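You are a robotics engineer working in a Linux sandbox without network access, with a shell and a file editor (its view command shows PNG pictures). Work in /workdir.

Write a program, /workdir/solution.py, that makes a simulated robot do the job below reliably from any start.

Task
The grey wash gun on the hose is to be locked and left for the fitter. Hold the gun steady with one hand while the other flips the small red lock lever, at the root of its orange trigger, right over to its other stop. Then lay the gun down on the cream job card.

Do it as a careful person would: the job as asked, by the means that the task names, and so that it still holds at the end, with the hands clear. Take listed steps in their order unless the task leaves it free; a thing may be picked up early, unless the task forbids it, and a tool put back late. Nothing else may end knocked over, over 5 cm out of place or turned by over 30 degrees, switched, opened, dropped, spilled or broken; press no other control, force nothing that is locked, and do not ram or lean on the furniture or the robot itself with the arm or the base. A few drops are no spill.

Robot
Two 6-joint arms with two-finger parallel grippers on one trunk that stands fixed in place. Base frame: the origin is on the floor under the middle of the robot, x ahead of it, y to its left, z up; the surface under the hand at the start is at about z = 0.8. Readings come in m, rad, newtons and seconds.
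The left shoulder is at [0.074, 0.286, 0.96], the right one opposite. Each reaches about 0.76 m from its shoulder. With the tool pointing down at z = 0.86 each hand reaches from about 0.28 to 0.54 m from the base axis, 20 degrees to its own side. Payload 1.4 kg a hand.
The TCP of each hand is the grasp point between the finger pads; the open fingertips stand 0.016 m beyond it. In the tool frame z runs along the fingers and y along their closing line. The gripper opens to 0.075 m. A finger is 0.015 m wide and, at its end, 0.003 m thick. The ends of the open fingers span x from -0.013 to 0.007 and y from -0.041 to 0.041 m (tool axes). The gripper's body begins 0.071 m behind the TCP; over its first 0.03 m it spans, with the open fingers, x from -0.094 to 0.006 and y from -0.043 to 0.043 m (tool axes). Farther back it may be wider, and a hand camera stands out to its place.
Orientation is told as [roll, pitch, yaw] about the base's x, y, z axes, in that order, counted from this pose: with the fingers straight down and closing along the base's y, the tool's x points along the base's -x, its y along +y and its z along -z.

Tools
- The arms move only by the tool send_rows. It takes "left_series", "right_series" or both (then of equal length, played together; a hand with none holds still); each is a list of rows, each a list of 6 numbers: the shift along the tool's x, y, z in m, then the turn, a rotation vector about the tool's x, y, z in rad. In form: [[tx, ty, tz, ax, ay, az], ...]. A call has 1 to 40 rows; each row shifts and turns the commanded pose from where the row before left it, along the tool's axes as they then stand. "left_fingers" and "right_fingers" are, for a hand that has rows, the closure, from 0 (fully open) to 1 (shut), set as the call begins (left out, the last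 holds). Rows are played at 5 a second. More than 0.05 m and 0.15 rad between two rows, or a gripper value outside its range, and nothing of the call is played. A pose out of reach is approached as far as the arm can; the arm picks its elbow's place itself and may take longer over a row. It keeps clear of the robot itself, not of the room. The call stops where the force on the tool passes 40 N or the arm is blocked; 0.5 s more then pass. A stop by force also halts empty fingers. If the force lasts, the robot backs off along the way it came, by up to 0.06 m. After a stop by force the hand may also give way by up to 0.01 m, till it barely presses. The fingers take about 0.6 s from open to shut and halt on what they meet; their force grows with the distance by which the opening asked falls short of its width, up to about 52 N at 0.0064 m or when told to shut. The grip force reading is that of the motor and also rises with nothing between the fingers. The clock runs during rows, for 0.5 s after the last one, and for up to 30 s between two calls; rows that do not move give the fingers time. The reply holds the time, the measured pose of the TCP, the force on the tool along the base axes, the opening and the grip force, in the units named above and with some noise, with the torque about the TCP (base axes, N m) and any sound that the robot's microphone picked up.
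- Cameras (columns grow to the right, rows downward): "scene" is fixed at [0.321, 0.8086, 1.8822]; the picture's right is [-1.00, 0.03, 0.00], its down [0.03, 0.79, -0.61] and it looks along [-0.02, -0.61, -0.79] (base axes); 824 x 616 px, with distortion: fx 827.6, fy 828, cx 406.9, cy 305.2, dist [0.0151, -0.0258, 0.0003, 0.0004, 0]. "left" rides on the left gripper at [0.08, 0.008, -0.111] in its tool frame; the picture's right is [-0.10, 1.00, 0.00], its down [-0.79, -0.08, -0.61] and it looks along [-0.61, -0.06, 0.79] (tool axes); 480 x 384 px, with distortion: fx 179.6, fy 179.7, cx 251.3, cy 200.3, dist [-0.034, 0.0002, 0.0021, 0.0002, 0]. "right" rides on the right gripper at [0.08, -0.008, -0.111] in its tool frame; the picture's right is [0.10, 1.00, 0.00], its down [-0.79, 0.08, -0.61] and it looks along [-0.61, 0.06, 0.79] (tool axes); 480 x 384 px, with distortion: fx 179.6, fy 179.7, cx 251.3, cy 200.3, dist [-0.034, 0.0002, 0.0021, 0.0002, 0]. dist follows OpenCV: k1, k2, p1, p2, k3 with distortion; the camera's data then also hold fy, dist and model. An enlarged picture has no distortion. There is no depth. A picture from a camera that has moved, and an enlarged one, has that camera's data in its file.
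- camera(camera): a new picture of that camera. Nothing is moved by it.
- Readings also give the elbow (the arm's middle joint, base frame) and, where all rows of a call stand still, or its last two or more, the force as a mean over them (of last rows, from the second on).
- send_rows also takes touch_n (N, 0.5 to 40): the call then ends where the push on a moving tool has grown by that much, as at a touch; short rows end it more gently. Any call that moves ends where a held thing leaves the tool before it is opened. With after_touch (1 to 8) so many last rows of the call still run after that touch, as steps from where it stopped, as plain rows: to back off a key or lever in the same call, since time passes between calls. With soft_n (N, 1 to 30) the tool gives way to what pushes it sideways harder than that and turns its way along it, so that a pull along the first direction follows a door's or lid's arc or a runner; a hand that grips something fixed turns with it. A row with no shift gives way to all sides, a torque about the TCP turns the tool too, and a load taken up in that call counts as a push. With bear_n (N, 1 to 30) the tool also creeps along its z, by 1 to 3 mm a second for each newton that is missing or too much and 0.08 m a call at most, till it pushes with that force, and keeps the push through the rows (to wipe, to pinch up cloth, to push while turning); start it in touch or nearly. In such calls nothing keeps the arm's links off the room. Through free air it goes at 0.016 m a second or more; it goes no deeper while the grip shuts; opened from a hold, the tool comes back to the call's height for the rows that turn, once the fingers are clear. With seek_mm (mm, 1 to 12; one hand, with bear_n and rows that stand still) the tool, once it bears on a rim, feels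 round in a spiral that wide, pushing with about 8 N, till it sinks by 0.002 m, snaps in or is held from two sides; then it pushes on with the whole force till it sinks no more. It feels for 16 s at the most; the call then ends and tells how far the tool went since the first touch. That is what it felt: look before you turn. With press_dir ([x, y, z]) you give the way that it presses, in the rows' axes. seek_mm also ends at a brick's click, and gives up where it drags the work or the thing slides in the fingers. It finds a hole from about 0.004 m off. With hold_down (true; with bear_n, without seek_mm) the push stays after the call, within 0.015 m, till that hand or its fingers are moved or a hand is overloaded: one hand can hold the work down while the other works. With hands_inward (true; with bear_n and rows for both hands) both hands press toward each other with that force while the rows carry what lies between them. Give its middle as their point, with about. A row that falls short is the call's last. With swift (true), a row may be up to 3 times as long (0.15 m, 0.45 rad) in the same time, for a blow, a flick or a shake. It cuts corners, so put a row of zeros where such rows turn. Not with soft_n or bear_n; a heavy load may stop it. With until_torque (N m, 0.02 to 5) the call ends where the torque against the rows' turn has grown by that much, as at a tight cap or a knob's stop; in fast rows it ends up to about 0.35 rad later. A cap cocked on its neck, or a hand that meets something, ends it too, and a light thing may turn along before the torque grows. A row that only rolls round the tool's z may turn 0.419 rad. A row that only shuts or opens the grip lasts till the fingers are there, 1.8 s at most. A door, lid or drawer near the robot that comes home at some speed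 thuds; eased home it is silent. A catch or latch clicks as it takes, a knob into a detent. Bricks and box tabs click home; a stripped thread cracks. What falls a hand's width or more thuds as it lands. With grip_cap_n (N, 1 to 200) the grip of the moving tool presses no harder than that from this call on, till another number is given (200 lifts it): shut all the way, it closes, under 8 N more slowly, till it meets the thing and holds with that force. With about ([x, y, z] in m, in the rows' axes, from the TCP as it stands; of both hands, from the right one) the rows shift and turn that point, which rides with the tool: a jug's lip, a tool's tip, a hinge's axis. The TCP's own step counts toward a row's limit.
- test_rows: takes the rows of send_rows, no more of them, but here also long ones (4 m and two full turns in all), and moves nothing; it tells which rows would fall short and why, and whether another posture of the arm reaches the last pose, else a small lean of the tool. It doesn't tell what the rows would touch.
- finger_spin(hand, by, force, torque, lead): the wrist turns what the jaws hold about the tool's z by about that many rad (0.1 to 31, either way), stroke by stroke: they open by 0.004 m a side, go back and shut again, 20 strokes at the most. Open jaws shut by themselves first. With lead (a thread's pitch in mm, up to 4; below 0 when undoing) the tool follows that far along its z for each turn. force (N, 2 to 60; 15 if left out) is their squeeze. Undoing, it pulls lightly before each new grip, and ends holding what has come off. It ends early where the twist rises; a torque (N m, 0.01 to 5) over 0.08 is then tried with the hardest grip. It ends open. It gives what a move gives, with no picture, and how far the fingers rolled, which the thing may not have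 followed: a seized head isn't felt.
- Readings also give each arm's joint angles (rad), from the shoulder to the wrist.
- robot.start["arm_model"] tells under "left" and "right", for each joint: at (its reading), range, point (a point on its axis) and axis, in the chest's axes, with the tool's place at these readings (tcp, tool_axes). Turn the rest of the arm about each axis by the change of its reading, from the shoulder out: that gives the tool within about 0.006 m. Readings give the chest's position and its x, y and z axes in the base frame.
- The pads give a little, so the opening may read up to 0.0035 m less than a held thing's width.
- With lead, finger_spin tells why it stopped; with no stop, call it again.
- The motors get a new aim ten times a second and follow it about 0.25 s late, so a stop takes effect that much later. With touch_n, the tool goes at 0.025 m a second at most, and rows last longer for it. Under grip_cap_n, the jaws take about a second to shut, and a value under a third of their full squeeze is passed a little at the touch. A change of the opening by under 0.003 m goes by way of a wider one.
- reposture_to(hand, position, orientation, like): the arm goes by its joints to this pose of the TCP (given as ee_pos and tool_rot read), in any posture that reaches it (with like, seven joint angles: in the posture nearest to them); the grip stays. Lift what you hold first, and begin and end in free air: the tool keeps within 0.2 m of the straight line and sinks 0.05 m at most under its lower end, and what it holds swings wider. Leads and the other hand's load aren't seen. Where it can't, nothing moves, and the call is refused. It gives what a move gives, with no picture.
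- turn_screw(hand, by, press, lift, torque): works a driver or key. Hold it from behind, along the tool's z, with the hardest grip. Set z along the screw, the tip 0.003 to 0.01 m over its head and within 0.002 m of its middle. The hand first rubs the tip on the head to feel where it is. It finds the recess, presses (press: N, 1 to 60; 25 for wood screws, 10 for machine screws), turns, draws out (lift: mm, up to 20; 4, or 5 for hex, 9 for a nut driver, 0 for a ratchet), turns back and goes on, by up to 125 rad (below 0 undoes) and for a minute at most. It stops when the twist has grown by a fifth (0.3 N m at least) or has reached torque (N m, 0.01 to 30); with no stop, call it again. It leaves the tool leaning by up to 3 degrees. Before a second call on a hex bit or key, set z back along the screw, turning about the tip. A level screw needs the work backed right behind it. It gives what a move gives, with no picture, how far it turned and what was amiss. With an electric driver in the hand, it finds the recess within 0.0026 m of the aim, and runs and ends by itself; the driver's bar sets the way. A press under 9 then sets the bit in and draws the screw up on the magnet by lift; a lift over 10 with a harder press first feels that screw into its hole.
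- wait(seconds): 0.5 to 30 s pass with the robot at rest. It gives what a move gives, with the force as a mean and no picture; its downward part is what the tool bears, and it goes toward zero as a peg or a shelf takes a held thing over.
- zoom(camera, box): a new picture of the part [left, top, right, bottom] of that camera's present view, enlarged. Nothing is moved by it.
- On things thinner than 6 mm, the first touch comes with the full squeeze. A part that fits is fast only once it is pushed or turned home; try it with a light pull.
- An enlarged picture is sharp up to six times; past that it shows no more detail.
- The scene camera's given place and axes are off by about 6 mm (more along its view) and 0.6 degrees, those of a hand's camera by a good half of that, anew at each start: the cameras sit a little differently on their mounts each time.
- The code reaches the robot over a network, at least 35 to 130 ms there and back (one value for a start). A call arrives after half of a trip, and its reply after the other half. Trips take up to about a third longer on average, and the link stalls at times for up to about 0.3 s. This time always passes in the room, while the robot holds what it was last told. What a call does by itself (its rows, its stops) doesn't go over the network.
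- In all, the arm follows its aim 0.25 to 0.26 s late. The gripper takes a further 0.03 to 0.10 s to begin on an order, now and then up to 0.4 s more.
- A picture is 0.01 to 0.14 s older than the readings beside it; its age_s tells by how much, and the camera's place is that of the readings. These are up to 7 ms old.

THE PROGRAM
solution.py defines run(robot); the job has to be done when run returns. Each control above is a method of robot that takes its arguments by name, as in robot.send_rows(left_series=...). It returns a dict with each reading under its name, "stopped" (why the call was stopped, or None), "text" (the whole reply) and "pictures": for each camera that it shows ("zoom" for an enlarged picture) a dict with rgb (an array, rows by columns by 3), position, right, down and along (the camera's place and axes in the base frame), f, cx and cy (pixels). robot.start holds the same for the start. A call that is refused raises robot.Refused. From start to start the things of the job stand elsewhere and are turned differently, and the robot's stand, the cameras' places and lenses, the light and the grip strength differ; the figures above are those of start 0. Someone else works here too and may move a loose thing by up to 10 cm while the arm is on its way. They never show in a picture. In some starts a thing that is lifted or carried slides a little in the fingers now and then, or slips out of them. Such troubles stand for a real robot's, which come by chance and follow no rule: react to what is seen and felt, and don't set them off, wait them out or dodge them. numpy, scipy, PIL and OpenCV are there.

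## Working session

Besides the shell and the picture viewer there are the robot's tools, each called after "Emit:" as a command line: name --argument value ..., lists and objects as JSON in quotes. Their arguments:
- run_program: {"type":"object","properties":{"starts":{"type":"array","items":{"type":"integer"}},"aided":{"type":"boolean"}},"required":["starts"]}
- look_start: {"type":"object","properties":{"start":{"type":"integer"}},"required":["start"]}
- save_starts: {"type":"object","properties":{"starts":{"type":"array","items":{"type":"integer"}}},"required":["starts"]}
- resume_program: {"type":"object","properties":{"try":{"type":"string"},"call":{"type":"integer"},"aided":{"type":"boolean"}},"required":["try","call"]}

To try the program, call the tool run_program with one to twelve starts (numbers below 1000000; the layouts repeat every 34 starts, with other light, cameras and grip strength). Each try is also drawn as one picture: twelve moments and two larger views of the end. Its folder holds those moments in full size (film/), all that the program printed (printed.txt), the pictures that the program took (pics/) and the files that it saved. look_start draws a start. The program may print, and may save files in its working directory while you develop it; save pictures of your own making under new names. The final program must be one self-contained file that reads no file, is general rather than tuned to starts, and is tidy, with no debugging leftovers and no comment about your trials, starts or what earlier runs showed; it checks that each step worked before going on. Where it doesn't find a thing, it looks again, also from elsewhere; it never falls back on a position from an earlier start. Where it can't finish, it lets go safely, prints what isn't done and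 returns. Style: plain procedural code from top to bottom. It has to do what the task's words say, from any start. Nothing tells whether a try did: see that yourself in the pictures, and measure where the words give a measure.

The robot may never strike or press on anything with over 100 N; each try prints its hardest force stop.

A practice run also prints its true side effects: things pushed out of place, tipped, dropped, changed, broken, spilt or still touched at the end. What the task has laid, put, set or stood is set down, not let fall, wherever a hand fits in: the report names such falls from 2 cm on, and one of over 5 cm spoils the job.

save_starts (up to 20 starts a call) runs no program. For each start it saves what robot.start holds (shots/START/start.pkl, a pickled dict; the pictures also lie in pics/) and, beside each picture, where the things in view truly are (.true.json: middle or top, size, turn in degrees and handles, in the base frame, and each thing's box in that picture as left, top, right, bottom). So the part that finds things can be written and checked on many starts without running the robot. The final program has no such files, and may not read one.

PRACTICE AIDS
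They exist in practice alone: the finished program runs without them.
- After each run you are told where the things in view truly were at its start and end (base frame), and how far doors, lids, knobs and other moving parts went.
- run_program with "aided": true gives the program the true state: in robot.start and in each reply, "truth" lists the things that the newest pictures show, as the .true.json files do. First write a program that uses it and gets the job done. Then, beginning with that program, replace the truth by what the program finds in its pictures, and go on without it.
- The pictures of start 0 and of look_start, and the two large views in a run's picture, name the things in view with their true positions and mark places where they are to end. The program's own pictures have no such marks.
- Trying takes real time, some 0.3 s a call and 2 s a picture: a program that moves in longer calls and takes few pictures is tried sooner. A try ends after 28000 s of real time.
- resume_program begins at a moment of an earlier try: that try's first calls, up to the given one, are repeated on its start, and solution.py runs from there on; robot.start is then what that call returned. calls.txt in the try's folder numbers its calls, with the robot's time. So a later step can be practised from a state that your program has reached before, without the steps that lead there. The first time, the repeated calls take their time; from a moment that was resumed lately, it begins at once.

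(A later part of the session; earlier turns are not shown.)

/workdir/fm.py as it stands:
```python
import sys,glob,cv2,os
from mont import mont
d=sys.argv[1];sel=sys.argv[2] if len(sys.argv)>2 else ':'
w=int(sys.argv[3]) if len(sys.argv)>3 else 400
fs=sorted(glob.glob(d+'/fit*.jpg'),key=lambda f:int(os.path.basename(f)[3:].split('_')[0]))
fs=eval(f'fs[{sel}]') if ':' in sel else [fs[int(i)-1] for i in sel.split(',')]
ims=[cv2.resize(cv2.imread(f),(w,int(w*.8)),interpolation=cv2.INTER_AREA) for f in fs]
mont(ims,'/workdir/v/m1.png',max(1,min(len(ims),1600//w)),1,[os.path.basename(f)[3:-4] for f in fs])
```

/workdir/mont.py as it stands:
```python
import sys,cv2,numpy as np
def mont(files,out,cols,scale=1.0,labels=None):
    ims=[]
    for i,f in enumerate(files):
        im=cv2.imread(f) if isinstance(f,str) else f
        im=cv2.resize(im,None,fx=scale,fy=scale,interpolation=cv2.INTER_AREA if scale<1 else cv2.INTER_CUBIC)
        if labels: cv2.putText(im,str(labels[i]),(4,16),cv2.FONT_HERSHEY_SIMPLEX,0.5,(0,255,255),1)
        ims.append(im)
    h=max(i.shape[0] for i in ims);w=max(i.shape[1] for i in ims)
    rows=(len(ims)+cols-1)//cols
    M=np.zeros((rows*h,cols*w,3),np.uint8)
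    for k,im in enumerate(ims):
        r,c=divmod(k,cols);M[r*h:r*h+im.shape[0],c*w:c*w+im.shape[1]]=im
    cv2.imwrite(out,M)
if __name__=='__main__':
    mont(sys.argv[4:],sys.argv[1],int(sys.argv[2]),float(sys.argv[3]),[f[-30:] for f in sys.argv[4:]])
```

```bash
cd /workdir; sed -n 300,440p main.py
```

```text
def match_card(picture, low, high, level, screens=()):
    """The best match of the card's print on a level between two corners: its score and middle."""
    nx, ny = np.round((np.array(high) - low) / CELL).astype(int)
    xs, ys = low[0] + (np.arange(2 * nx) - 0.5) * CELL / 2, low[1] + (np.arange(2 * ny) - 0.5) * CELL / 2
    points = np.stack(np.broadcast_arrays(xs[:, None], ys[None, :], level), -1)
    pixels = project(picture, points).astype(np.float32)
    image = picture['rgb'].astype(np.float32)
    for corners in screens:
        cv2.fillConvexPoly(image, cv2.convexHull(project(picture, corners).round().astype(np.int32)), (0, 0, 0))
    top = cv2.resize(cv2.remap(image, pixels[..., 0], pixels[..., 1], cv2.INTER_LINEAR), (ny, nx),
                     interpolation=cv2.INTER_AREA)
    grey = top.mean(2)
    best = 0.0, None
    if not grey.any():
        return best

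    # Dark things and streaks longer than the card (rails, edges) are left out of the comparison.
    ink = np.clip(1 - grey / np.maximum(cv2.morphologyEx(grey, cv2.MORPH_CLOSE, np.ones((5, 5))), 1), 0, 0.5)
    dark = blur(grey, 1.5) < 0.52 * np.percentile(grey[grey > 0], 75)
    marked = ndimage.binary_dilation(blur(ink, 1) > 0.08, np.ones((3, 1))) | dark
    clear = cv2.erode((~dark & ~ndimage.binary_opening(marked, np.ones((1, 65)))).astype(np.float32), np.ones((5, 5)))
    ink = blur(ink * clear, 0.7) * clear
    yellow = np.log((top[..., 0] + top[..., 1] + 2) / (2 * top[..., 2] + 2)) * clear
    cream = blur(yellow, 7) / (blur(clear, 7) + 1e-4) - blur(yellow, 28) / (blur(clear, 28) + 1e-4)

    size = [fft.next_fast_len(n + 34, True) for n in grey.shape]
    spectra = fft.rfft2(np.array([clear, ink, ink * ink]), size)
    for yaw in np.radians(np.arange(0, 360, 6)):
        pattern, area = card_pattern(yaw)
        kernels = fft.rfft2(np.array([area, pattern * area, pattern ** 2 * area])[:, ::-1, ::-1], size)
        sums = fft.irfft2(spectra[[0, 1, 2, 0, 0, 1]] * kernels[[0, 0, 0, 1, 2, 1]], size)
        count, i, ii, t, tt, it = sums[:, 33:33 + nx, 33:33 + ny]
        count, shown = np.maximum(count, 1), np.clip(t / (pattern * area).sum(), 0, 1)
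        spread = np.maximum(ii - i * i / count + count * 0.015 ** 2, 1e-6) * np.maximum(tt - t * t / count, 1e-3)
        score = (it - i * t / count) / np.sqrt(spread) * shown ** 0.35 * (shown > 0.25)
        score *= 0.85 + 0.15 * ramp(cream, 0, 0.02)
        cell = np.unravel_index(score.argmax(), score.shape)
        if score[cell] > best[0]:
            best = float(score[cell]), low + (np.array(cell) + 0.5) * CELL
    return best


# ---------------------------------------------------------------- moving

def read_pose(hand):
    """The fingertip's place and the tool's axes, as the motors tell them."""
    axes = Rotation.from_euler('xyz', state['reading'][hand + '_tool_rot']).as_matrix() @ DOWN
    return np.array(state['reading'][hand + '_ee_pos']) + axes @ TIP, axes


def tool_frame(hand):
    tip, axes = read_pose(hand)
    return tip - axes @ TIP, axes


def opening(hand):
    return state['reading'][hand + '_gripper_width']


def jacobian(hand):
    model, angles = state['robot'].start['arm_model'][hand], state['reading'][hand + '_joint angles']
    origin, axes = np.array(state['reading']['chest position']), np.array(state['reading']['chest axes']).T
    tip, columns = read_pose(hand)[0], []
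    for j in JOINTS:
        axis, point = np.array(model['axis'][j]) / np.linalg.norm(model['axis'][j]), np.array(model['point'][j])
        columns.append(np.r_[np.cross(axes @ axis, tip - axes @ point - origin), axes @ axis])
        turn = Rotation.from_rotvec(axis * (angles[j] - model['at'][j])).as_matrix()
        origin, axes = origin + axes @ (point - turn @ point), axes @ turn
    return np.array(columns).T


def rows_through(hand, poses, step, turn=0.12):
    """Rows that take the commanded fingertip through the poses in straight lines."""
    rows, (tip, axes) = [], state['aim'][hand]
    for next_tip, next_axes in poses:
        spin = Rotation.from_matrix(axes.T @ next_axes).as_rotvec()
        n = max(1, int(np.ceil(max(np.linalg.norm(next_tip - tip) / step, np.linalg.norm(spin) / turn))))
        for i in range(n):
            before, after = (axes @ Rotation.from_rotvec(spin * k / n).as_matrix() for k in (i, i + 1))
            rows.append(np.r_[before.T @ ((next_tip - tip) / n - (after - before) @ TIP), spin / n].tolist())
        tip, axes = next_tip, next_axes
    return rows


def reachable(hand, poses):
    reply = state['robot'].test_rows(**{hand + '_series': rows_through(hand, poses, 0.06, 0.25)[:40]})
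    return 'fall short' not in reply['text']


def send(hand, poses, step=0.03, width=None, pause=0):
    """Play the rows through the poses. False if the arm was stopped on the way."""
    rows = rows_through(hand, poses, step) + [[0.0] * 6] * pause
    fingers = {} if width is None else {hand + '_fingers': float(np.clip(1 - width / FULL_OPENING, 0, 1))}
    for first in range(0, len(rows), 40):
        reply = state['reading'] = state['robot'].send_rows(**{hand + '_series': rows[first:first + 40]}, **fingers)
        if reply['stopped'] or 'out of reach' in reply['text']:
            state['aim'][hand] = read_pose(hand)
            return False
    state['aim'][hand] = poses[-1]
    return True


def set_fingers(hand, width):
    return send(hand, [state['aim'][hand]], width=width, pause=4)


def glide(hand, tips, axes=None, step=0.01):
    """Bring the read fingertip through these places, leading each joint by its friction."""
    jac, (tip, now), (aim, aim_axes) = jacobian(hand), read_pose(hand), state['aim'][hand]
    axes = now if axes is None else axes
    lag, poses = np.linalg.solve(jac, np.r_[aim - tip, turn_between(now, aim_axes)]), []
    for next_tip in np.atleast_2d(tips):
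        turns = np.linalg.solve(jac, np.r_[next_tip - tip, turn_between(now, axes)])
        full = np.where(turns > 0, np.maximum(lag, LAG_UP), np.minimum(lag, LAG_DOWN))
        lag = lag + (full - lag) * np.clip(np.abs(turns) / 0.003, 0, 1)
        lead = jac @ lag
        poses.append((next_tip + lead[:3], Rotation.from_rotvec(lead[3:]).as_matrix() @ axes))
        tip, now = next_tip, axes
    return send(hand, poses, step)


def rise(hand, height=0.075):
    """Take the fingertips straight up till they are this high over the bench."""
    tip, axes = read_pose(hand)
    if tip[2] < BENCH + height - 0.005:
        send(hand, [(np.r_[tip[:2], BENCH + height], axes)], step=0.012)


def go_to_rest(hand, axes=None):
    rise(hand)
    now = state['aim'][hand][1]
    tip = read_pose(hand)[0]
    over = np.r_[(tip[:2] + 2 * REST[hand][:2]) / 3, max(tip[2], 0.9)]
    if not send(hand, [(over, now), (REST[hand], now), (REST[hand], now if axes is None else axes)]):
        send(hand, [(REST[hand], state['aim'][hand][1] if axes is None else axes)])


# ---------------------------------------------------------------- looking
```

View /workdir/start0/pics/000_scene.png

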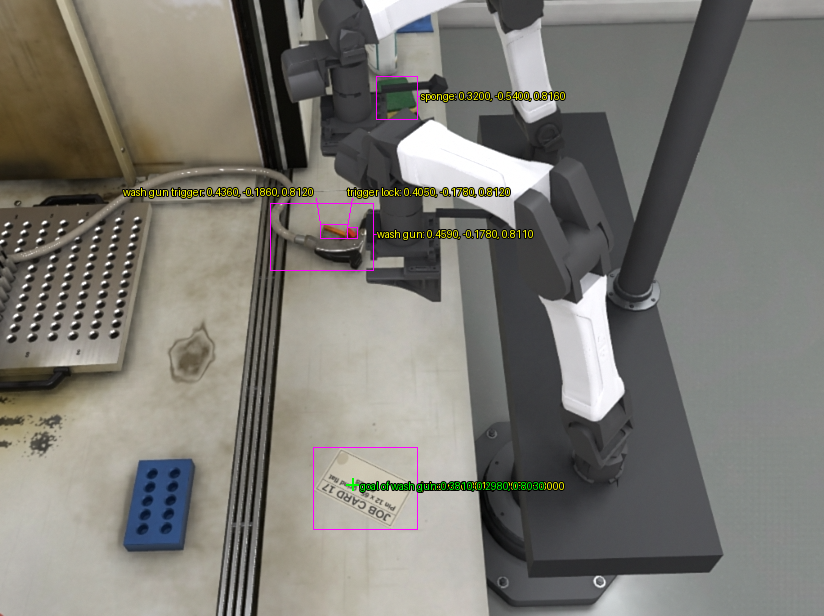

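```bash
cd /workdir; ls runs/009_start18; cat runs/009_start18/printed.txt | head -120; cat t.py
```

```text
calls.txt
film
film.png
fit01.pkl
fit01_scene.jpg
fit02.pkl
fit02_scene.jpg
fit03.pkl
fit03_left.jpg
fit04.pkl
fit04_left.jpg
fit05.pkl
fit05_left.jpg
fit06.pkl
fit06_right.jpg
fit07.pkl
fit07_right.jpg
fit08.pkl
fit08_right.jpg
fit09.pkl
fit09_right.jpg
fit10.pkl
fit10_right.jpg
fit11.pkl
fit11_right.jpg
fit12.pkl
fit12_right.jpg
fit13.pkl
fit13_right.jpg
fit14.pkl
fit14_scene.jpg
fit15.pkl
fit15_scene.jpg
fit16.pkl
fit16_left.jpg
fit17.pkl
fit17_left.jpg
fit18.pkl
fit18_left.jpg
fit19.pkl
fit19_left.jpg
fit20.pkl
fit20_left.jpg
fit21.pkl
fit21_left.jpg
fit22.pkl
fit22_left.jpg
fit23.pkl
fit23_left.jpg
fit24.pkl
fit24_left.jpg
fit25.pkl
fit25_left.jpg
fit26.pkl
fit26_left.jpg
fit27.pkl
fit27_scene.jpg
fit28.pkl
fit28_scene.jpg
fit29.pkl
fit29_left.jpg
fit30.pkl
fit30_left.jpg
fit31.pkl
fit31_left.jpg
fit32.pkl
fit32_left.jpg
fit33.pkl
fit33_left.jpg
fit34.pkl
fit34_left.jpg
fit35.pkl
fit35_left.jpg
fit36.pkl
fit36_scene.jpg
fit37.pkl
fit37_scene.jpg
fit38.pkl
fit38_left.jpg
fit39.pkl
fit39_left.jpg
fit40.pkl
fit40_left.jpg
fit41.pkl
fit41_left.jpg
fit42.pkl
fit42_left.jpg
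fit43.pkl
fit43_left.jpg
fit44.pkl
fit44_left.jpg
fit45.pkl
fit45_left.jpg
fit46.pkl
fit46_left.jpg
fit47.pkl
fit47_scene.jpg
fit48.pkl
fit48_scene.jpg
fit49.pkl
fit49_left.jpg
fit50.pkl
fit50_left.jpg
fit51.pkl
fit51_left.jpg
fit52.pkl
fit52_left.jpg
fit53.pkl
fit53_left.jpg
fit54.pkl
fit54_left.jpg
fit55.pkl
fit55_left.jpg
fit56.pkl
fit56_scene.jpg
fit57.pkl
fit57_scene.jpg
fit58.pkl
fit58_left.jpg
fit59.pkl
fit59_left.jpg
fit60.pkl
fit60_left.jpg
fit61.pkl
fit61_left.jpg
fit62.pkl
fit62_left.jpg
fit63.pkl
fit63_left.jpg
fit64.pkl
fit64_left.jpg
fit65.pkl
fit65_left.jpg
fit66.pkl
fit66_scene.jpg
fit67.pkl
fit67_scene.jpg
fit68.pkl
fit68_left.jpg
fit69.pkl
fit69_left.jpg
fit70.pkl
fit70_left.jpg
fit71.pkl
fit71_left.jpg
fit72.pkl
fit72_left.jpg
fit73.pkl
fit73_left.jpg
fit74.pkl
fit74_left.jpg
fit75.pkl
fit75_left.jpg
fit76.pkl
fit76_scene.jpg
keep01_end.pkl
keep02_end.pkl
keep03_end.pkl
keep04_end.pkl
keep05_end.pkl
keep06_end.pkl
pics
printed.txt
solution.py
0.0 > find_gun
   look1 scene  [400.3 -71.1 822.2] [-0.8  0.9  0.3 -0. ] lev0.79/89 tri0.88/160 tai0.66/103 bac0.66/118 sle0.58/112
         T [399. -69. 812.] ax [0.01, 0.01] lock 0.0 trig -0.0 yaw -0 foot 0.798 card [386. 200.] 134.0
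0.0 > find_card
   card 0.87 [381.2 196.3] T [399. -69. 812.] ax [0.01, 0.01] lock 0.0 trig -0.0 yaw -0 foot 0.798 card [386. 200.] 134.0
0.0 > go_to_rest right
7.7 > find_gun
   look2 scene  [400.2 -71.1 822.2] [-0.8  0.9  0.3 -0. ] lev0.79/88 tri0.88/158 tai0.65/103 bac0.62/116 sle0.59/111
         T [399. -69. 812.] ax [0.01, 0.01] lock 0.0 trig -0.0 yaw -0 foot 0.798 card [386. 200.] 134.0
7.7 > take left
7.7 > line_up left
   look3 left  [395.7 -57.1 803. ] [ 1.2  2.5 -0.8 -0. ] lev0.83/23 tri0.95/55 tai0.44/78 bac0.55/104 sle0.74/45 tip [-14.   56.4  65.5] att [-99.   3. -35.]
         T [399. -69. 812.] ax [0.01, 0.01] lock 0.0 trig -0.0 yaw -0 foot 0.798 card [386. 200.] 134.0
14.0 glide left [404.1   5.7 834.1] err [ 3.6 -2.3  1.4] F [-9.6, 3.6, 0.3] w 0.0378 
   look4 left  [397.7 -56.9 805.6] [ 0.8  2.1 -0.6 -0. ] lev1.00/6 tri1.00/26 tai0.50/72 bac0.47/90 sle0.70/33 tip [ 4.8 63.7 27. ] att [-100.    0.  -35.]
         T [399. -69. 812.] ax [0.01, 0.01] lock 0.0 trig -0.0 yaw -0 foot 0.798 card [386. 200.] 134.0
15.0 glide left [403.9   6.8 835.5] err [-1.8  1.5 -3.8] F [6.6, -3.8, -1.3] w 0.0378 
   look5 left  [396.7 -56.7 805.5] [ 0.8  2.2 -0.5 -0. ] lev1.00/1 tri1.00/26 tai0.42/71 bac0.42/90 sle0.62/33 tip [ 0.4 68.3 23.1] att [-100.   -0.  -35.]
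         T [399. -69. 812.] ax [0.01, 0.01] lock 0.0 trig -0.0 yaw -0 foot 0.798 card [386. 200.] 134.0
17.8 glide left [402.7   0.1 802.6] err [2.7 1.9 0. ] F [-4.9, 3.9, 0.0] w 0.0378 
17.8 > set_fingers left
   width 0.0173
22.5 glide left [346.2 -25.6 802.5] err [ 7.6  2.9 -1. ] F [1.5, 1.3, 0.0] w 0.0173 
23.5 glide left [346.2 -25.6 802.5] err [ 3.4 -0.8 -0.2] F [5.1, -2.3, -1.8] w 0.0169 
23.5 > push_lever
23.5 > line_up right
   look6 right  [ 354.5 -114.2  802. ] [-3.2  4.7  8.7 -0. ] lev0.90/28 tri0.89/50 tai0.48/33 bac0.36/36 sle0.87/16 tip [-19.6 -10.1  67.2] att [-95.  20.  21.]
         T [ 355. -105.  812.] ax [0.01, 0.0] lock 0.0 trig -0.0 yaw 11 foot 0.798 card [386. 200.] 134.0
27.4 glide right [ 364.  -136.9  830.5] err [1.9 1.8 1.7] F [-6.3, 0.3, -0.6] w 0.0001 
   look7 right  [ 359.6 -112.3  808.6] [-1.8  5.3  7.9 -0. ] lev0.82/41 tri0.88/60 tai0.79/43 bac0.84/42 sle0.96/49 tip [  4.7 -27.5  23.9] att [-84.  15.  16.]
         T [ 355. -105.  812.] ax [0.01, 0.0] lock 0.0 trig -0.0 yaw 12 foot 0.798 card [386. 200.] 134.0
28.4 glide right [ 364.7 -138.8  835.3] err [ 0.5  0.9 -0.2] F [3.7, 1.7, -0.9] w 0.0001 
   look8 right  [ 359.7 -111.9  808.9] [-1.5  5.8  8.1 -0. ] lev0.83/41 tri0.88/57 tai0.80/40 bac0.86/41 sle0.95/48 tip [  2.8 -30.4  26.3] att [-85.  16.  18.]
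         T [ 355. -105.  812.] ax [0.01, 0.0] lock 0.0 trig -0.0 yaw 12 foot 0.798 card [386. 200.] 134.0
28.4 > lower_between right
30.1 glide right [ 365.4 -138.5  818.8] err [-0.4 -0.  -0.2] F [-0.4, 0.2, 2.1] w 0.0001 
   look9 right  [ 361.2 -112.   808.6] [-0.7  6.3  8.4 -0. ] lev0.84/44 tri0.90/62 tai0.84/46 bac0.84/45 sle0.96/52 tip [  2.6 -30.4  10.5] att [-85.  16.  17.]
         T [ 355. -105.  812.] ax [0.01, 0.0] lock 0.0 trig -0.0 yaw 12 foot 0.798 card [386. 200.] 134.0
31.7 glide right [ 365.5 -139.   802.1] err [-1.1 -0.3 -1.8] F [-0.4, 0.5, 2.3] w 0.0001 
   look10 right  [ 363.1 -111.8  808.5] [-0.6  6.3  8.6 -0. ] lev0.86/43 tri0.89/61 tai0.89/46 bac0.86/42 sle0.85/52 tip [  1.8 -31.1  -8. ] att [-85.  15.  17.]
         T [ 355. -105.  812.] ax [0.01, 0.0] lock 0.0 trig -0.0 yaw 12 foot 0.798 card [386. 200.] 134.0
33.5 glide right [ 370.7 -132.8  802.3] err [-2.6  1.2 -0.7] F [-3.5, -0.7, 0.1] w 0.0001 
   look11 right  [ 361.9 -110.6  809.3] [-0.9  6.4  8.9  1.9] lev0.83/44 tri0.88/62 tai0.82/46 bac0.86/44 sle0.92/53 tip [  7.4 -25.4  -7.1] att [-86.  15.  19.]
         T [ 354. -105.  812.] ax [0.01, 0.0] lock 2.5 trig -0.0 yaw 12 foot 0.798 card [386. 200.] 134.0
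34.9 glide right [ 373.4 -126.3  802.6] err [-2.3 -1.9 -1.5] F [-3.5, -2.3, 0.7] w 0.0001 
   look12 right  [ 361.8 -110.6  809.5] [-0.7  6.6  9.  14.9] lev0.68/41 tri0.91/54 tai0.81/46 bac0.85/45 sle0.93/53 tip [ 11.2 -22.5  -7.1] att [-85.  14.  17.]
         T [ 354. -105.  812.] ax [0.01, 0.0] lock 18.1 trig -0.0 yaw 12 foot 0.798 card [386. 200.] 134.0
   !! ['stopped in row 3 (left hand): the held thing left the tool; the commanded pose is now the measured one']
36.4 glide right [ 375.  -122.   802.3] err [-2.8 -6.4 -4.2] F [1.2, -0.4, -1.3] w 0.0001 STOPPED
38.7 glide right [ 367.  -137.4  835.2] err [0.5 1.5 2.9] F [0.9, 0.3, -1.7] w 0.0001 
   look13 right  [ 358.  -114.3  809.6] [-1.7  6.2 11.4 26.1] lev0.68/42 tri0.85/61 tai0.77/43 bac0.86/46 sle0.99/53 tip [  5.4 -27.   28.9] att [-87.  15.  19.]
         T [ 354. -108.  812.] ax [0.0, 0.01] lock 30.0 trig -0.0 yaw 14 foot 0.798 card [386. 200.] 134.0
38.7 > go_to_rest right
42.3 > let_go left
43.3 glide left [346.6 -18.2 807.3] err [ 0.2  3.5 -6.2] F [2.7, -2.8, -2.5] w 0.0 
   look14 scene REJECTED [ 353.1 -106.7  814.4] [ 0.8  0.4  5.  30. ] lev0.01/87 tri0.21/154 tai0.01/101 bac0.45/113 sle0.19/109
         T [ 354. -108.  812.] ax [0.0, 0.01] lock 30.0 trig -0.0 yaw 14 foot 0.798 card [386. 200.] 134.0
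   look15 scene  [ 354.8 -109.9  822.1] [-1.   0.7 14.8 30. ] lev0.14/83 tri0.76/147 tai0.74/93 bac0.66/104 sle0.67/106
         T [ 354. -108.  812.] ax [0.0, 0.01] lock 30.0 trig -0.0 yaw 14 foot 0.798 card [386. 200.] 134.0
45.0 > take left
45.0 > line_up left
   look16 left  [353.7 -96.1 805.1] [ 1.3  2.5 13.2 30. ] lev0.38/30 tri0.85/35 tai0.89/40 bac0.88/26 sle0.87/65 tip [33.9 16.2 62.7] att [ -6.  -0. -33.]
         T [ 354. -108.  812.] ax [0.0, 0.01] lock 30.0 trig -0.0 yaw 14 foot 0.798 card [386. 200.] 134.0
52.5 glide left [394.2 -58.5 833.5] err [ 3.8  5.4 -6.5] F [-5.9, 5.8, 0.1] w 0.0568 
   look17 left  [356.1 -96.6 803.2] [ 1.4  2.7 13.5 30. ] lev0.42/25 tri0.89/27 tai0.93/40 bac0.87/21 sle0.81/67 tip [47.1 29.7 22.3] att [ -7.   1. -30.]
         T [ 354. -108.  812.] ax [0.0, 0.01] lock 30.0 trig -0.0 yaw 14 foot 0.798 card [386. 200.] 134.0
53.5 glide left [394.9 -58.  831.6] err [-0.   2.1 -5.4] F [-1.5, 1.0, -2.3] w 0.0568 
   look18 left  [355.8 -97.8 805. ] [ 1.3  2.5 13.4 30. ] lev0.34/26 tri0.90/29 tai0.90/42 bac0.87/23 sle0.82/68 tip [44.1 28.8 19.8] att [ -8.   1. -29.]
         T [ 354. -108.  812.] ax [0.0, 0.01] lock 30.0 trig -0.0 yaw 14 foot 0.798 card [386. 200.] 134.0
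54.7 glide left [394.6 -59.2 833.5] err [ 4.5  4.7 -5.1] F [-0.4, 0.4, -0.9] w 0.0568 
   look19 left  [354.6 -98.5 804.9] [ 1.2  2.5 13.3 30. ] lev0.36/25 tri0.89/28 tai0.93/41 bac0.87/23 sle0.81/71 tip [49.8 29.7 22.1] att [ -7.   1. -31.]
         T [ 354. -108.  812.] ax [0.0, 0.01] lock 30.0 trig -0.0 yaw 14 foot 0.798 card [386. 200.] 134.0
55.8 glide left [393.4 -60.  833.3] err [0.5 3.9 0.5] F [1.9, -2.9, -1.5] w 0.0568 
   look20 left  [354.1 -98.1 805.2] [ 1.3  2.5 13.2 30. ] lev0.37/27 tri0.90/29 tai0.91/41 bac0.88/24 sle0.84/68 tip [44.5 29.1 27. ] att [ -8.   1. -30.]
         T [ 354. -108.  812.] ax [0.0, 0.01] lock 30.0 trig -0.0 yaw 14 foot 0.798 card [386. 200.] 134.0
56.8 glide left [393.3 -59.8 833.7] err [ 0.8 -1.1  2.4] F [5.0, -7.1, -0.4] w 0.0568 
   look21 left  [355.1 -99.4 805.6] [ 1.1  2.5 13.3 30. ] lev0.36/27 tri0.90/29 tai0.91/41 bac0.88/25 sle0.82/68 tip [42.7 25.8 29.2] att [ -8.   0. -30.]
         T [ 354. -108.  812.] ax [0.0, 0.01] lock 30.0 trig -0.0 yaw 14 foot 0.798 card [386. 200.] 134.0
56.8 > lower_between left
59.0 glide left [394.3 -60.9 816.9] err [ 0.3  0.9 -6.5] F [-0.1, -0.6, 1.6] w 0.0568 
   look22 left  [357.6 -97.7 805. ] [ 1.3  2.9 13.5 30. ] lev0.22/27 tri0.83/18 tai0.89/48 bac0.86/22 sle0.77/78 tip [41.8 24.6  4.2] att [ -8.   0. -30.]
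         T [ 354. -108.  812.] ax [0.0, 0.01] lock 30.0 trig -0.0 yaw 14 foot 0.798 card [386. 200.] 134.0
60.4 glide left [395.6 -58.6 816.2] err [ 1.9  0.8 -1.8] F [-0.8, -0.1, -0.8] w 0.0568 
   look23 left  [357.3 -97.  805.2] [ 1.2  2.7 13.2 30. ] lev0.30/29 tri0.90/29 tai0.88/49 bac0.87/24 sle0.78/81 tip [44.8 25.8  8. ] att [ -7.   0. -30.]
         T [ 354. -107.  812.] ax [0.0, 0.01] lock 30.0 trig -0.0 yaw 14 foot 0.798 card [386. 200.] 134.0
62.1 glide left [395.8 -58.3 800.3] err [ 6.8  0.5 -0.3] F [-1.6, 0.6, 3.2] w 0.0568 
   look24 left  [357.4 -97.4 804.6] [ 1.5  2.9 13.3 29.9] lev0.09/23 tri0.75/16 tai0.89/49 bac0.91/19 sle0.72/82 tip [50.5 24.4 -5.6] att [ -8.  -0. -31.]
         T [ 354. -107.  812.] ax [0.0, 0.01] lock 30.0 trig -0.0 yaw 14 foot 0.798 card [386. 200.] 134.0
63.3 glide left [395.  -58.2 799.6] err [ 6.1 -0.5  0.6] F [-0.5, 2.3, 1.5] w 0.0568 
   look25 left  [355.5 -98.6 804.6] [ 1.5  3.  13.  29.9] lev0.08/25 tri0.89/19 tai0.89/50 bac0.92/19 sle0.71/83 tip [50.9 24.9 -5.3] att [ -7.  -0. -31.]
         T [ 354. -107.  812.] ax [0.0, 0.01] lock 30.0 trig -0.0 yaw 14 foot 0.798 card [386. 200.] 134.0
64.5 glide left [393.2 -59.7 799.5] err [4.7 1.2 0.7] F [1.6, 0.8, 1.2] w 0.0571 
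   look26 left  [353.9 -97.4 805.2] [ 1.5  2.9 12.7 29.9] lev0.20/26 tri0.87/15 tai0.88/50 bac0.91/19 sle0.72/84 tip [48.9 24.6 -6. ] att [ -7.   0. -31.]
         T [ 353. -106.  812.] ax [0.0, 0.01] lock 30.0 trig -0.0 yaw 14 foot 0.798 card [386. 200.] 134.0
   FAILED lower_between
   FAILED take
66.6 > go_to_rest left
70.1 > find_gun
   look27 scene  [348.9 -99.8 822.2] [-1.   0.7 14.  30. ] lev0.11/83 tri0.75/146 tai0.75/93 bac0.61/104 sle0.65/106
         T [348. -98. 812.] ax [0.0, 0.01] lock 30.0 trig -0.0 yaw 14 foot 0.798 card [386. 200.] 134.0
   look28 scene  [349.  -99.8 822.3] [-1.   0.6 14.1 30. ] lev0.12/83 tri0.75/147 tai0.75/94 bac0.61/104 sle0.65/106
         T [348. -98. 812.] ax [0.0, 0.01] lock 30.0 trig -0.0 yaw 14 foot 0.798 card [386. 200.] 134.0
70.1 > take left
70.1 > line_up left
   look29 left  [347.6 -86.2 804.5] [ 1.2  2.6 12.5 30. ] lev0.38/30 tri0.84/35 tai0.92/40 bac0.88/26 sle0.87/65 tip [34.  17.9 61.7] att [ -5.  -0. -33.]
         T [348. -98. 812.] ax [0.0, 0.01] lock 30.0 trig -0.0 yaw 14 foot 0.798 card [386. 200.] 134.0
76.1 glide left [388.6 -49.  833. ] err [ 2.6  5.9 -7.7] F [-0.4, -0.9, 1.5] w 0.0569 
   look30 left  [350.1 -87.  804.7] [ 1.3  2.6 12.8 30. ] lev0.31/25 tri0.88/26 tai0.90/41 bac0.88/22 sle0.80/67 tip [46.1 30.8 19.1] att [ -8.   2. -30.]
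         T [348. -98. 812.] ax [0.0, 0.01] lock 30.0 trig -0.0 yaw 14 foot 0.798 card [386. 200.] 134.0
77.2 glide left [389.3 -48.8 833.2] err [ 0.   2.4 -9. ] F [1.4, -3.0, -0.8] w 0.0569 
   look31 left  [349.8 -87.7 804.9] [ 1.3  2.5 12.8 30. ] lev0.46/26 tri0.89/27 tai0.91/43 bac0.87/22 sle0.80/69 tip [44.  28.7 17.8] att [ -8.   1. -30.]
         T [348. -98. 812.] ax [0.0, 0.01] lock 30.0 trig -0.0 yaw 14 foot 0.798 card [386. 200.] 134.0
78.5 glide left [389.  -49.5 833.4] err [0.4 0.2 0.8] F [-3.2, 4.1, -1.8] w 0.0569 
   look32 left  [349.3 -87.2 804.9] [ 1.3  2.7 12.8 30. ] lev0.35/27 tri0.90/29 tai0.90/41 bac0.88/25 sle0.82/68 tip [43.4 25.4 28.1] att [ -8.  -0. -30.]
         T [348. -98. 812.] ax [0.0, 0.01] lock 30.0 trig -0.0 yaw 14 foot 0.798 card [386. 200.] 134.0
78.5 > lower_between left
80.7 glide left [388.9 -49.1 816.1] err [2.8 2.7 4.7] F [-0.4, -0.5, 6.0] w 0.0568 
   look33 left  [350.3 -87.4 804.3] [ 1.7  2.7 12.6 30. ] lev0.37/29 tri0.90/31 tai0.90/49 bac0.87/24 sle0.77/82 tip [45.9 28.1 15. ] att [ -8.   0. -31.]
         T [348. -98. 812.] ax [0.01, 0.01] lock 30.0 trig -0.0 yaw 14 foot 0.798 card [386. 200.] 134.0
81.9 glide left [389.4 -49.3 815.8] err [ 4.9  0.4 -2.5] F [-1.9, -0.7, 1.1] w 0.057 
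from clash import *
np.set_printoptions(precision=1,suppress=True,linewidth=190)
G=gun_shape(np.zeros(7))
EQ={k:ConvexHull(v[1]).equations for k,v in G.items()}
FC=np.vstack([surf(V,0.001) for c,V in finger_shape(np.zeros(6),0).values()]);FC=FC[FC[:,2]>-0.035]-TIP
def dist(P,k,a=0):
    e=EQ[k];P=P@about_z(a)
    return (P@e[:,:3].T+e[:,3]).max(1).min()*1000
def ang(F,p):
    for a in np.arange(-15,50,1.):
        if dist(F+mm(p),'lever',np.radians(a))>0: return a
    return 99
for A,z,pts in(((-85,18,15),-7,[(7.4,-26.7),(9,-25.2),(12.5,-22.1),(13.9,-21.6),(15.8,-20.5),(7.4,-25.4),(11.2,-22.5)]),):
    F=FC@attitude(*A).T;F=F[F[:,2]<0.025]
    print([ang(F,(*p,z)) for p in pts],'true 0.8 8.1 22 27.8 30 | 2.5 18.1')
F=FC@attitude(-80,27,28).T;F=F[F[:,2]<0.025]
print('x  ',list(range(4,22,2)))
for y in range(-33,-13,2):
    print(y,' '.join(f"{ang(F,(x,y,-4)):3.0f}/s{min(dist(F+mm((x,y,-4)),k) for k in('sleeve','collar','nozzle')):2.0f}/t{dist(F+mm((x,y,-4)),'trigger'):2.0f}" for x in range(4,22,2)))
for tip in((0.28,-0.21,0.95),(0.28,-0.29,0.95),(0.30,-0.21,0.94)):
    for A in((-80,27,28),(-8,-25,0),(0,0,0),(-44,0,14)): print(tip,A,arm('right',np.array(tip),attitude(*A),0)[2].round(2),arm('right',np.array(tip),attitude(*A),0)[1][24:32,:3].max(0)*100)
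```

View /workdir/runs/009_start18/film.png

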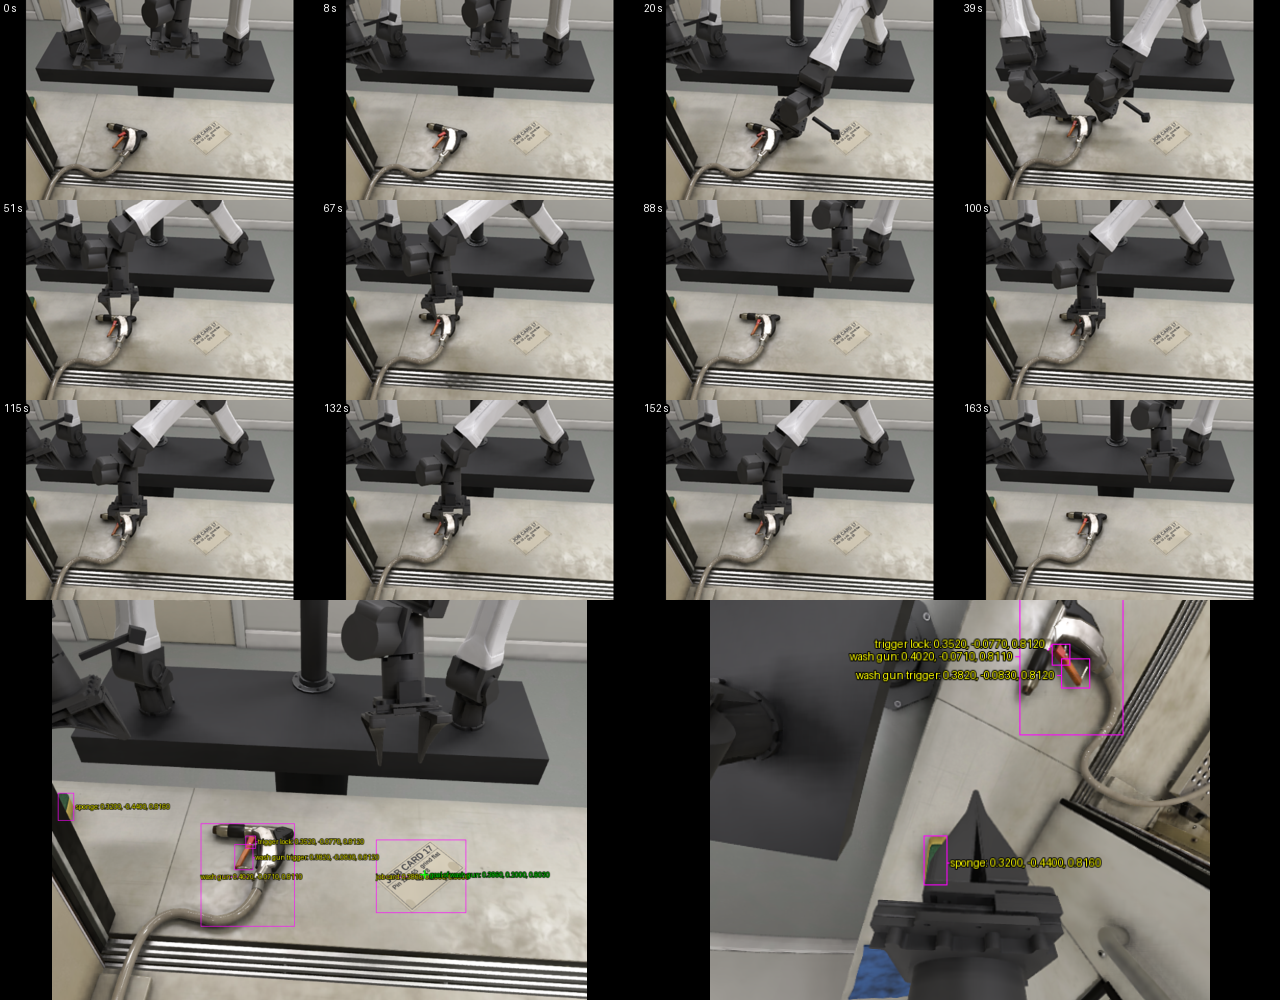

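```bash
cd /workdir; python3 fm.py runs/009_start18 1,8,12,13,15,21,24,26 400; sed -n 258,300p main.py
```

```text
    shifts = np.arange(-120, 121, 3)
    score = np.zeros((len(shifts), len(shifts)))
    for line in outlines(picture, gun_shape(gun), screens):
        colour = blur(maps[line['colour']], 3) * (1 if line['colour'] == 'black' else 2)
        for sign in (1, -1):
            at = line['at'] - sign * 4 * line['normal']
            columns = np.clip(at[:, 0, None, None] + shifts[None, None, :], 0, colour.shape[1] - 1).astype(int)
            rows = np.clip(at[:, 1, None, None] + shifts[None, :, None], 0, colour.shape[0] - 1).astype(int)
            score += sign * colour[rows, columns].sum(0)
    down, right = shifts[list(np.unravel_index(score.argmax(), score.shape))]
    scale = (gun[:3] - picture['position']) @ picture['along'] / picture['f']
    return np.r_[gun[:3] + scale * (right * picture['right'] + down * picture['down']), gun[3:]]


def spot_gun(picture):
    """A rough pose from a red and an orange patch of the right sizes, side by side, or None."""
    maps, patches = colour_maps(picture), {}
    for colour in ('red', 'orange'):
        _, _, stats, middles = cv2.connectedComponentsWithStats((maps[colour] > 0.5).astype(np.uint8))
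        patches[colour] = [(on_level(picture, middle, GUN_LEVEL), area)
                           for middle, area in zip(middles[1:], stats[1:, 4]) if area >= 4]
    best, gun = 14, None
    for lever, red in patches['red']:
        pixel = (np.linalg.norm(lever - picture['position']) / picture['f']) ** 2
        for trigger, orange in patches['orange']:
            cost = (((np.linalg.norm(trigger - lever) - 0.028) / 0.008) ** 2
                    + (np.log(red * pixel / 250e-6) / 0.6) ** 2 + (np.log(orange * pixel / 380e-6) / 0.6) ** 2)
            if cost < best and 0.15 < lever[0] < 0.8 and abs(lever[1]) < 0.7:
                yaw = np.arctan2(trigger[1] - lever[1], trigger[0] - lever[0]) + 0.33 + 0.3 * state['lever']
                origin = lever - about_z(yaw + state['lever']) @ mm((8, -9, 0))
                best, gun = cost, np.r_[origin, 0, 0, yaw, state['lever']]
    return gun


def card_pattern(yaw):
    sheet = np.zeros((165, 165, 2), np.float32)
    sheet[82 - 68:82 + 68, 82 - 43:82 + 43, 1] = 1
    for u0, u1, v0, v1, cover in CARD_PRINT:
        sheet[82 + u0:82 + u1, 82 + v0:82 + v1, 0] = cover
    sheet = cv2.warpAffine(sheet, cv2.getRotationMatrix2D((82, 82), np.degrees(yaw), 1), (165, 165))
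    sheet = cv2.resize(sheet, (66, 66), interpolation=cv2.INTER_AREA)
    return blur(sheet[..., 0], 0.8), sheet[..., 1]
```

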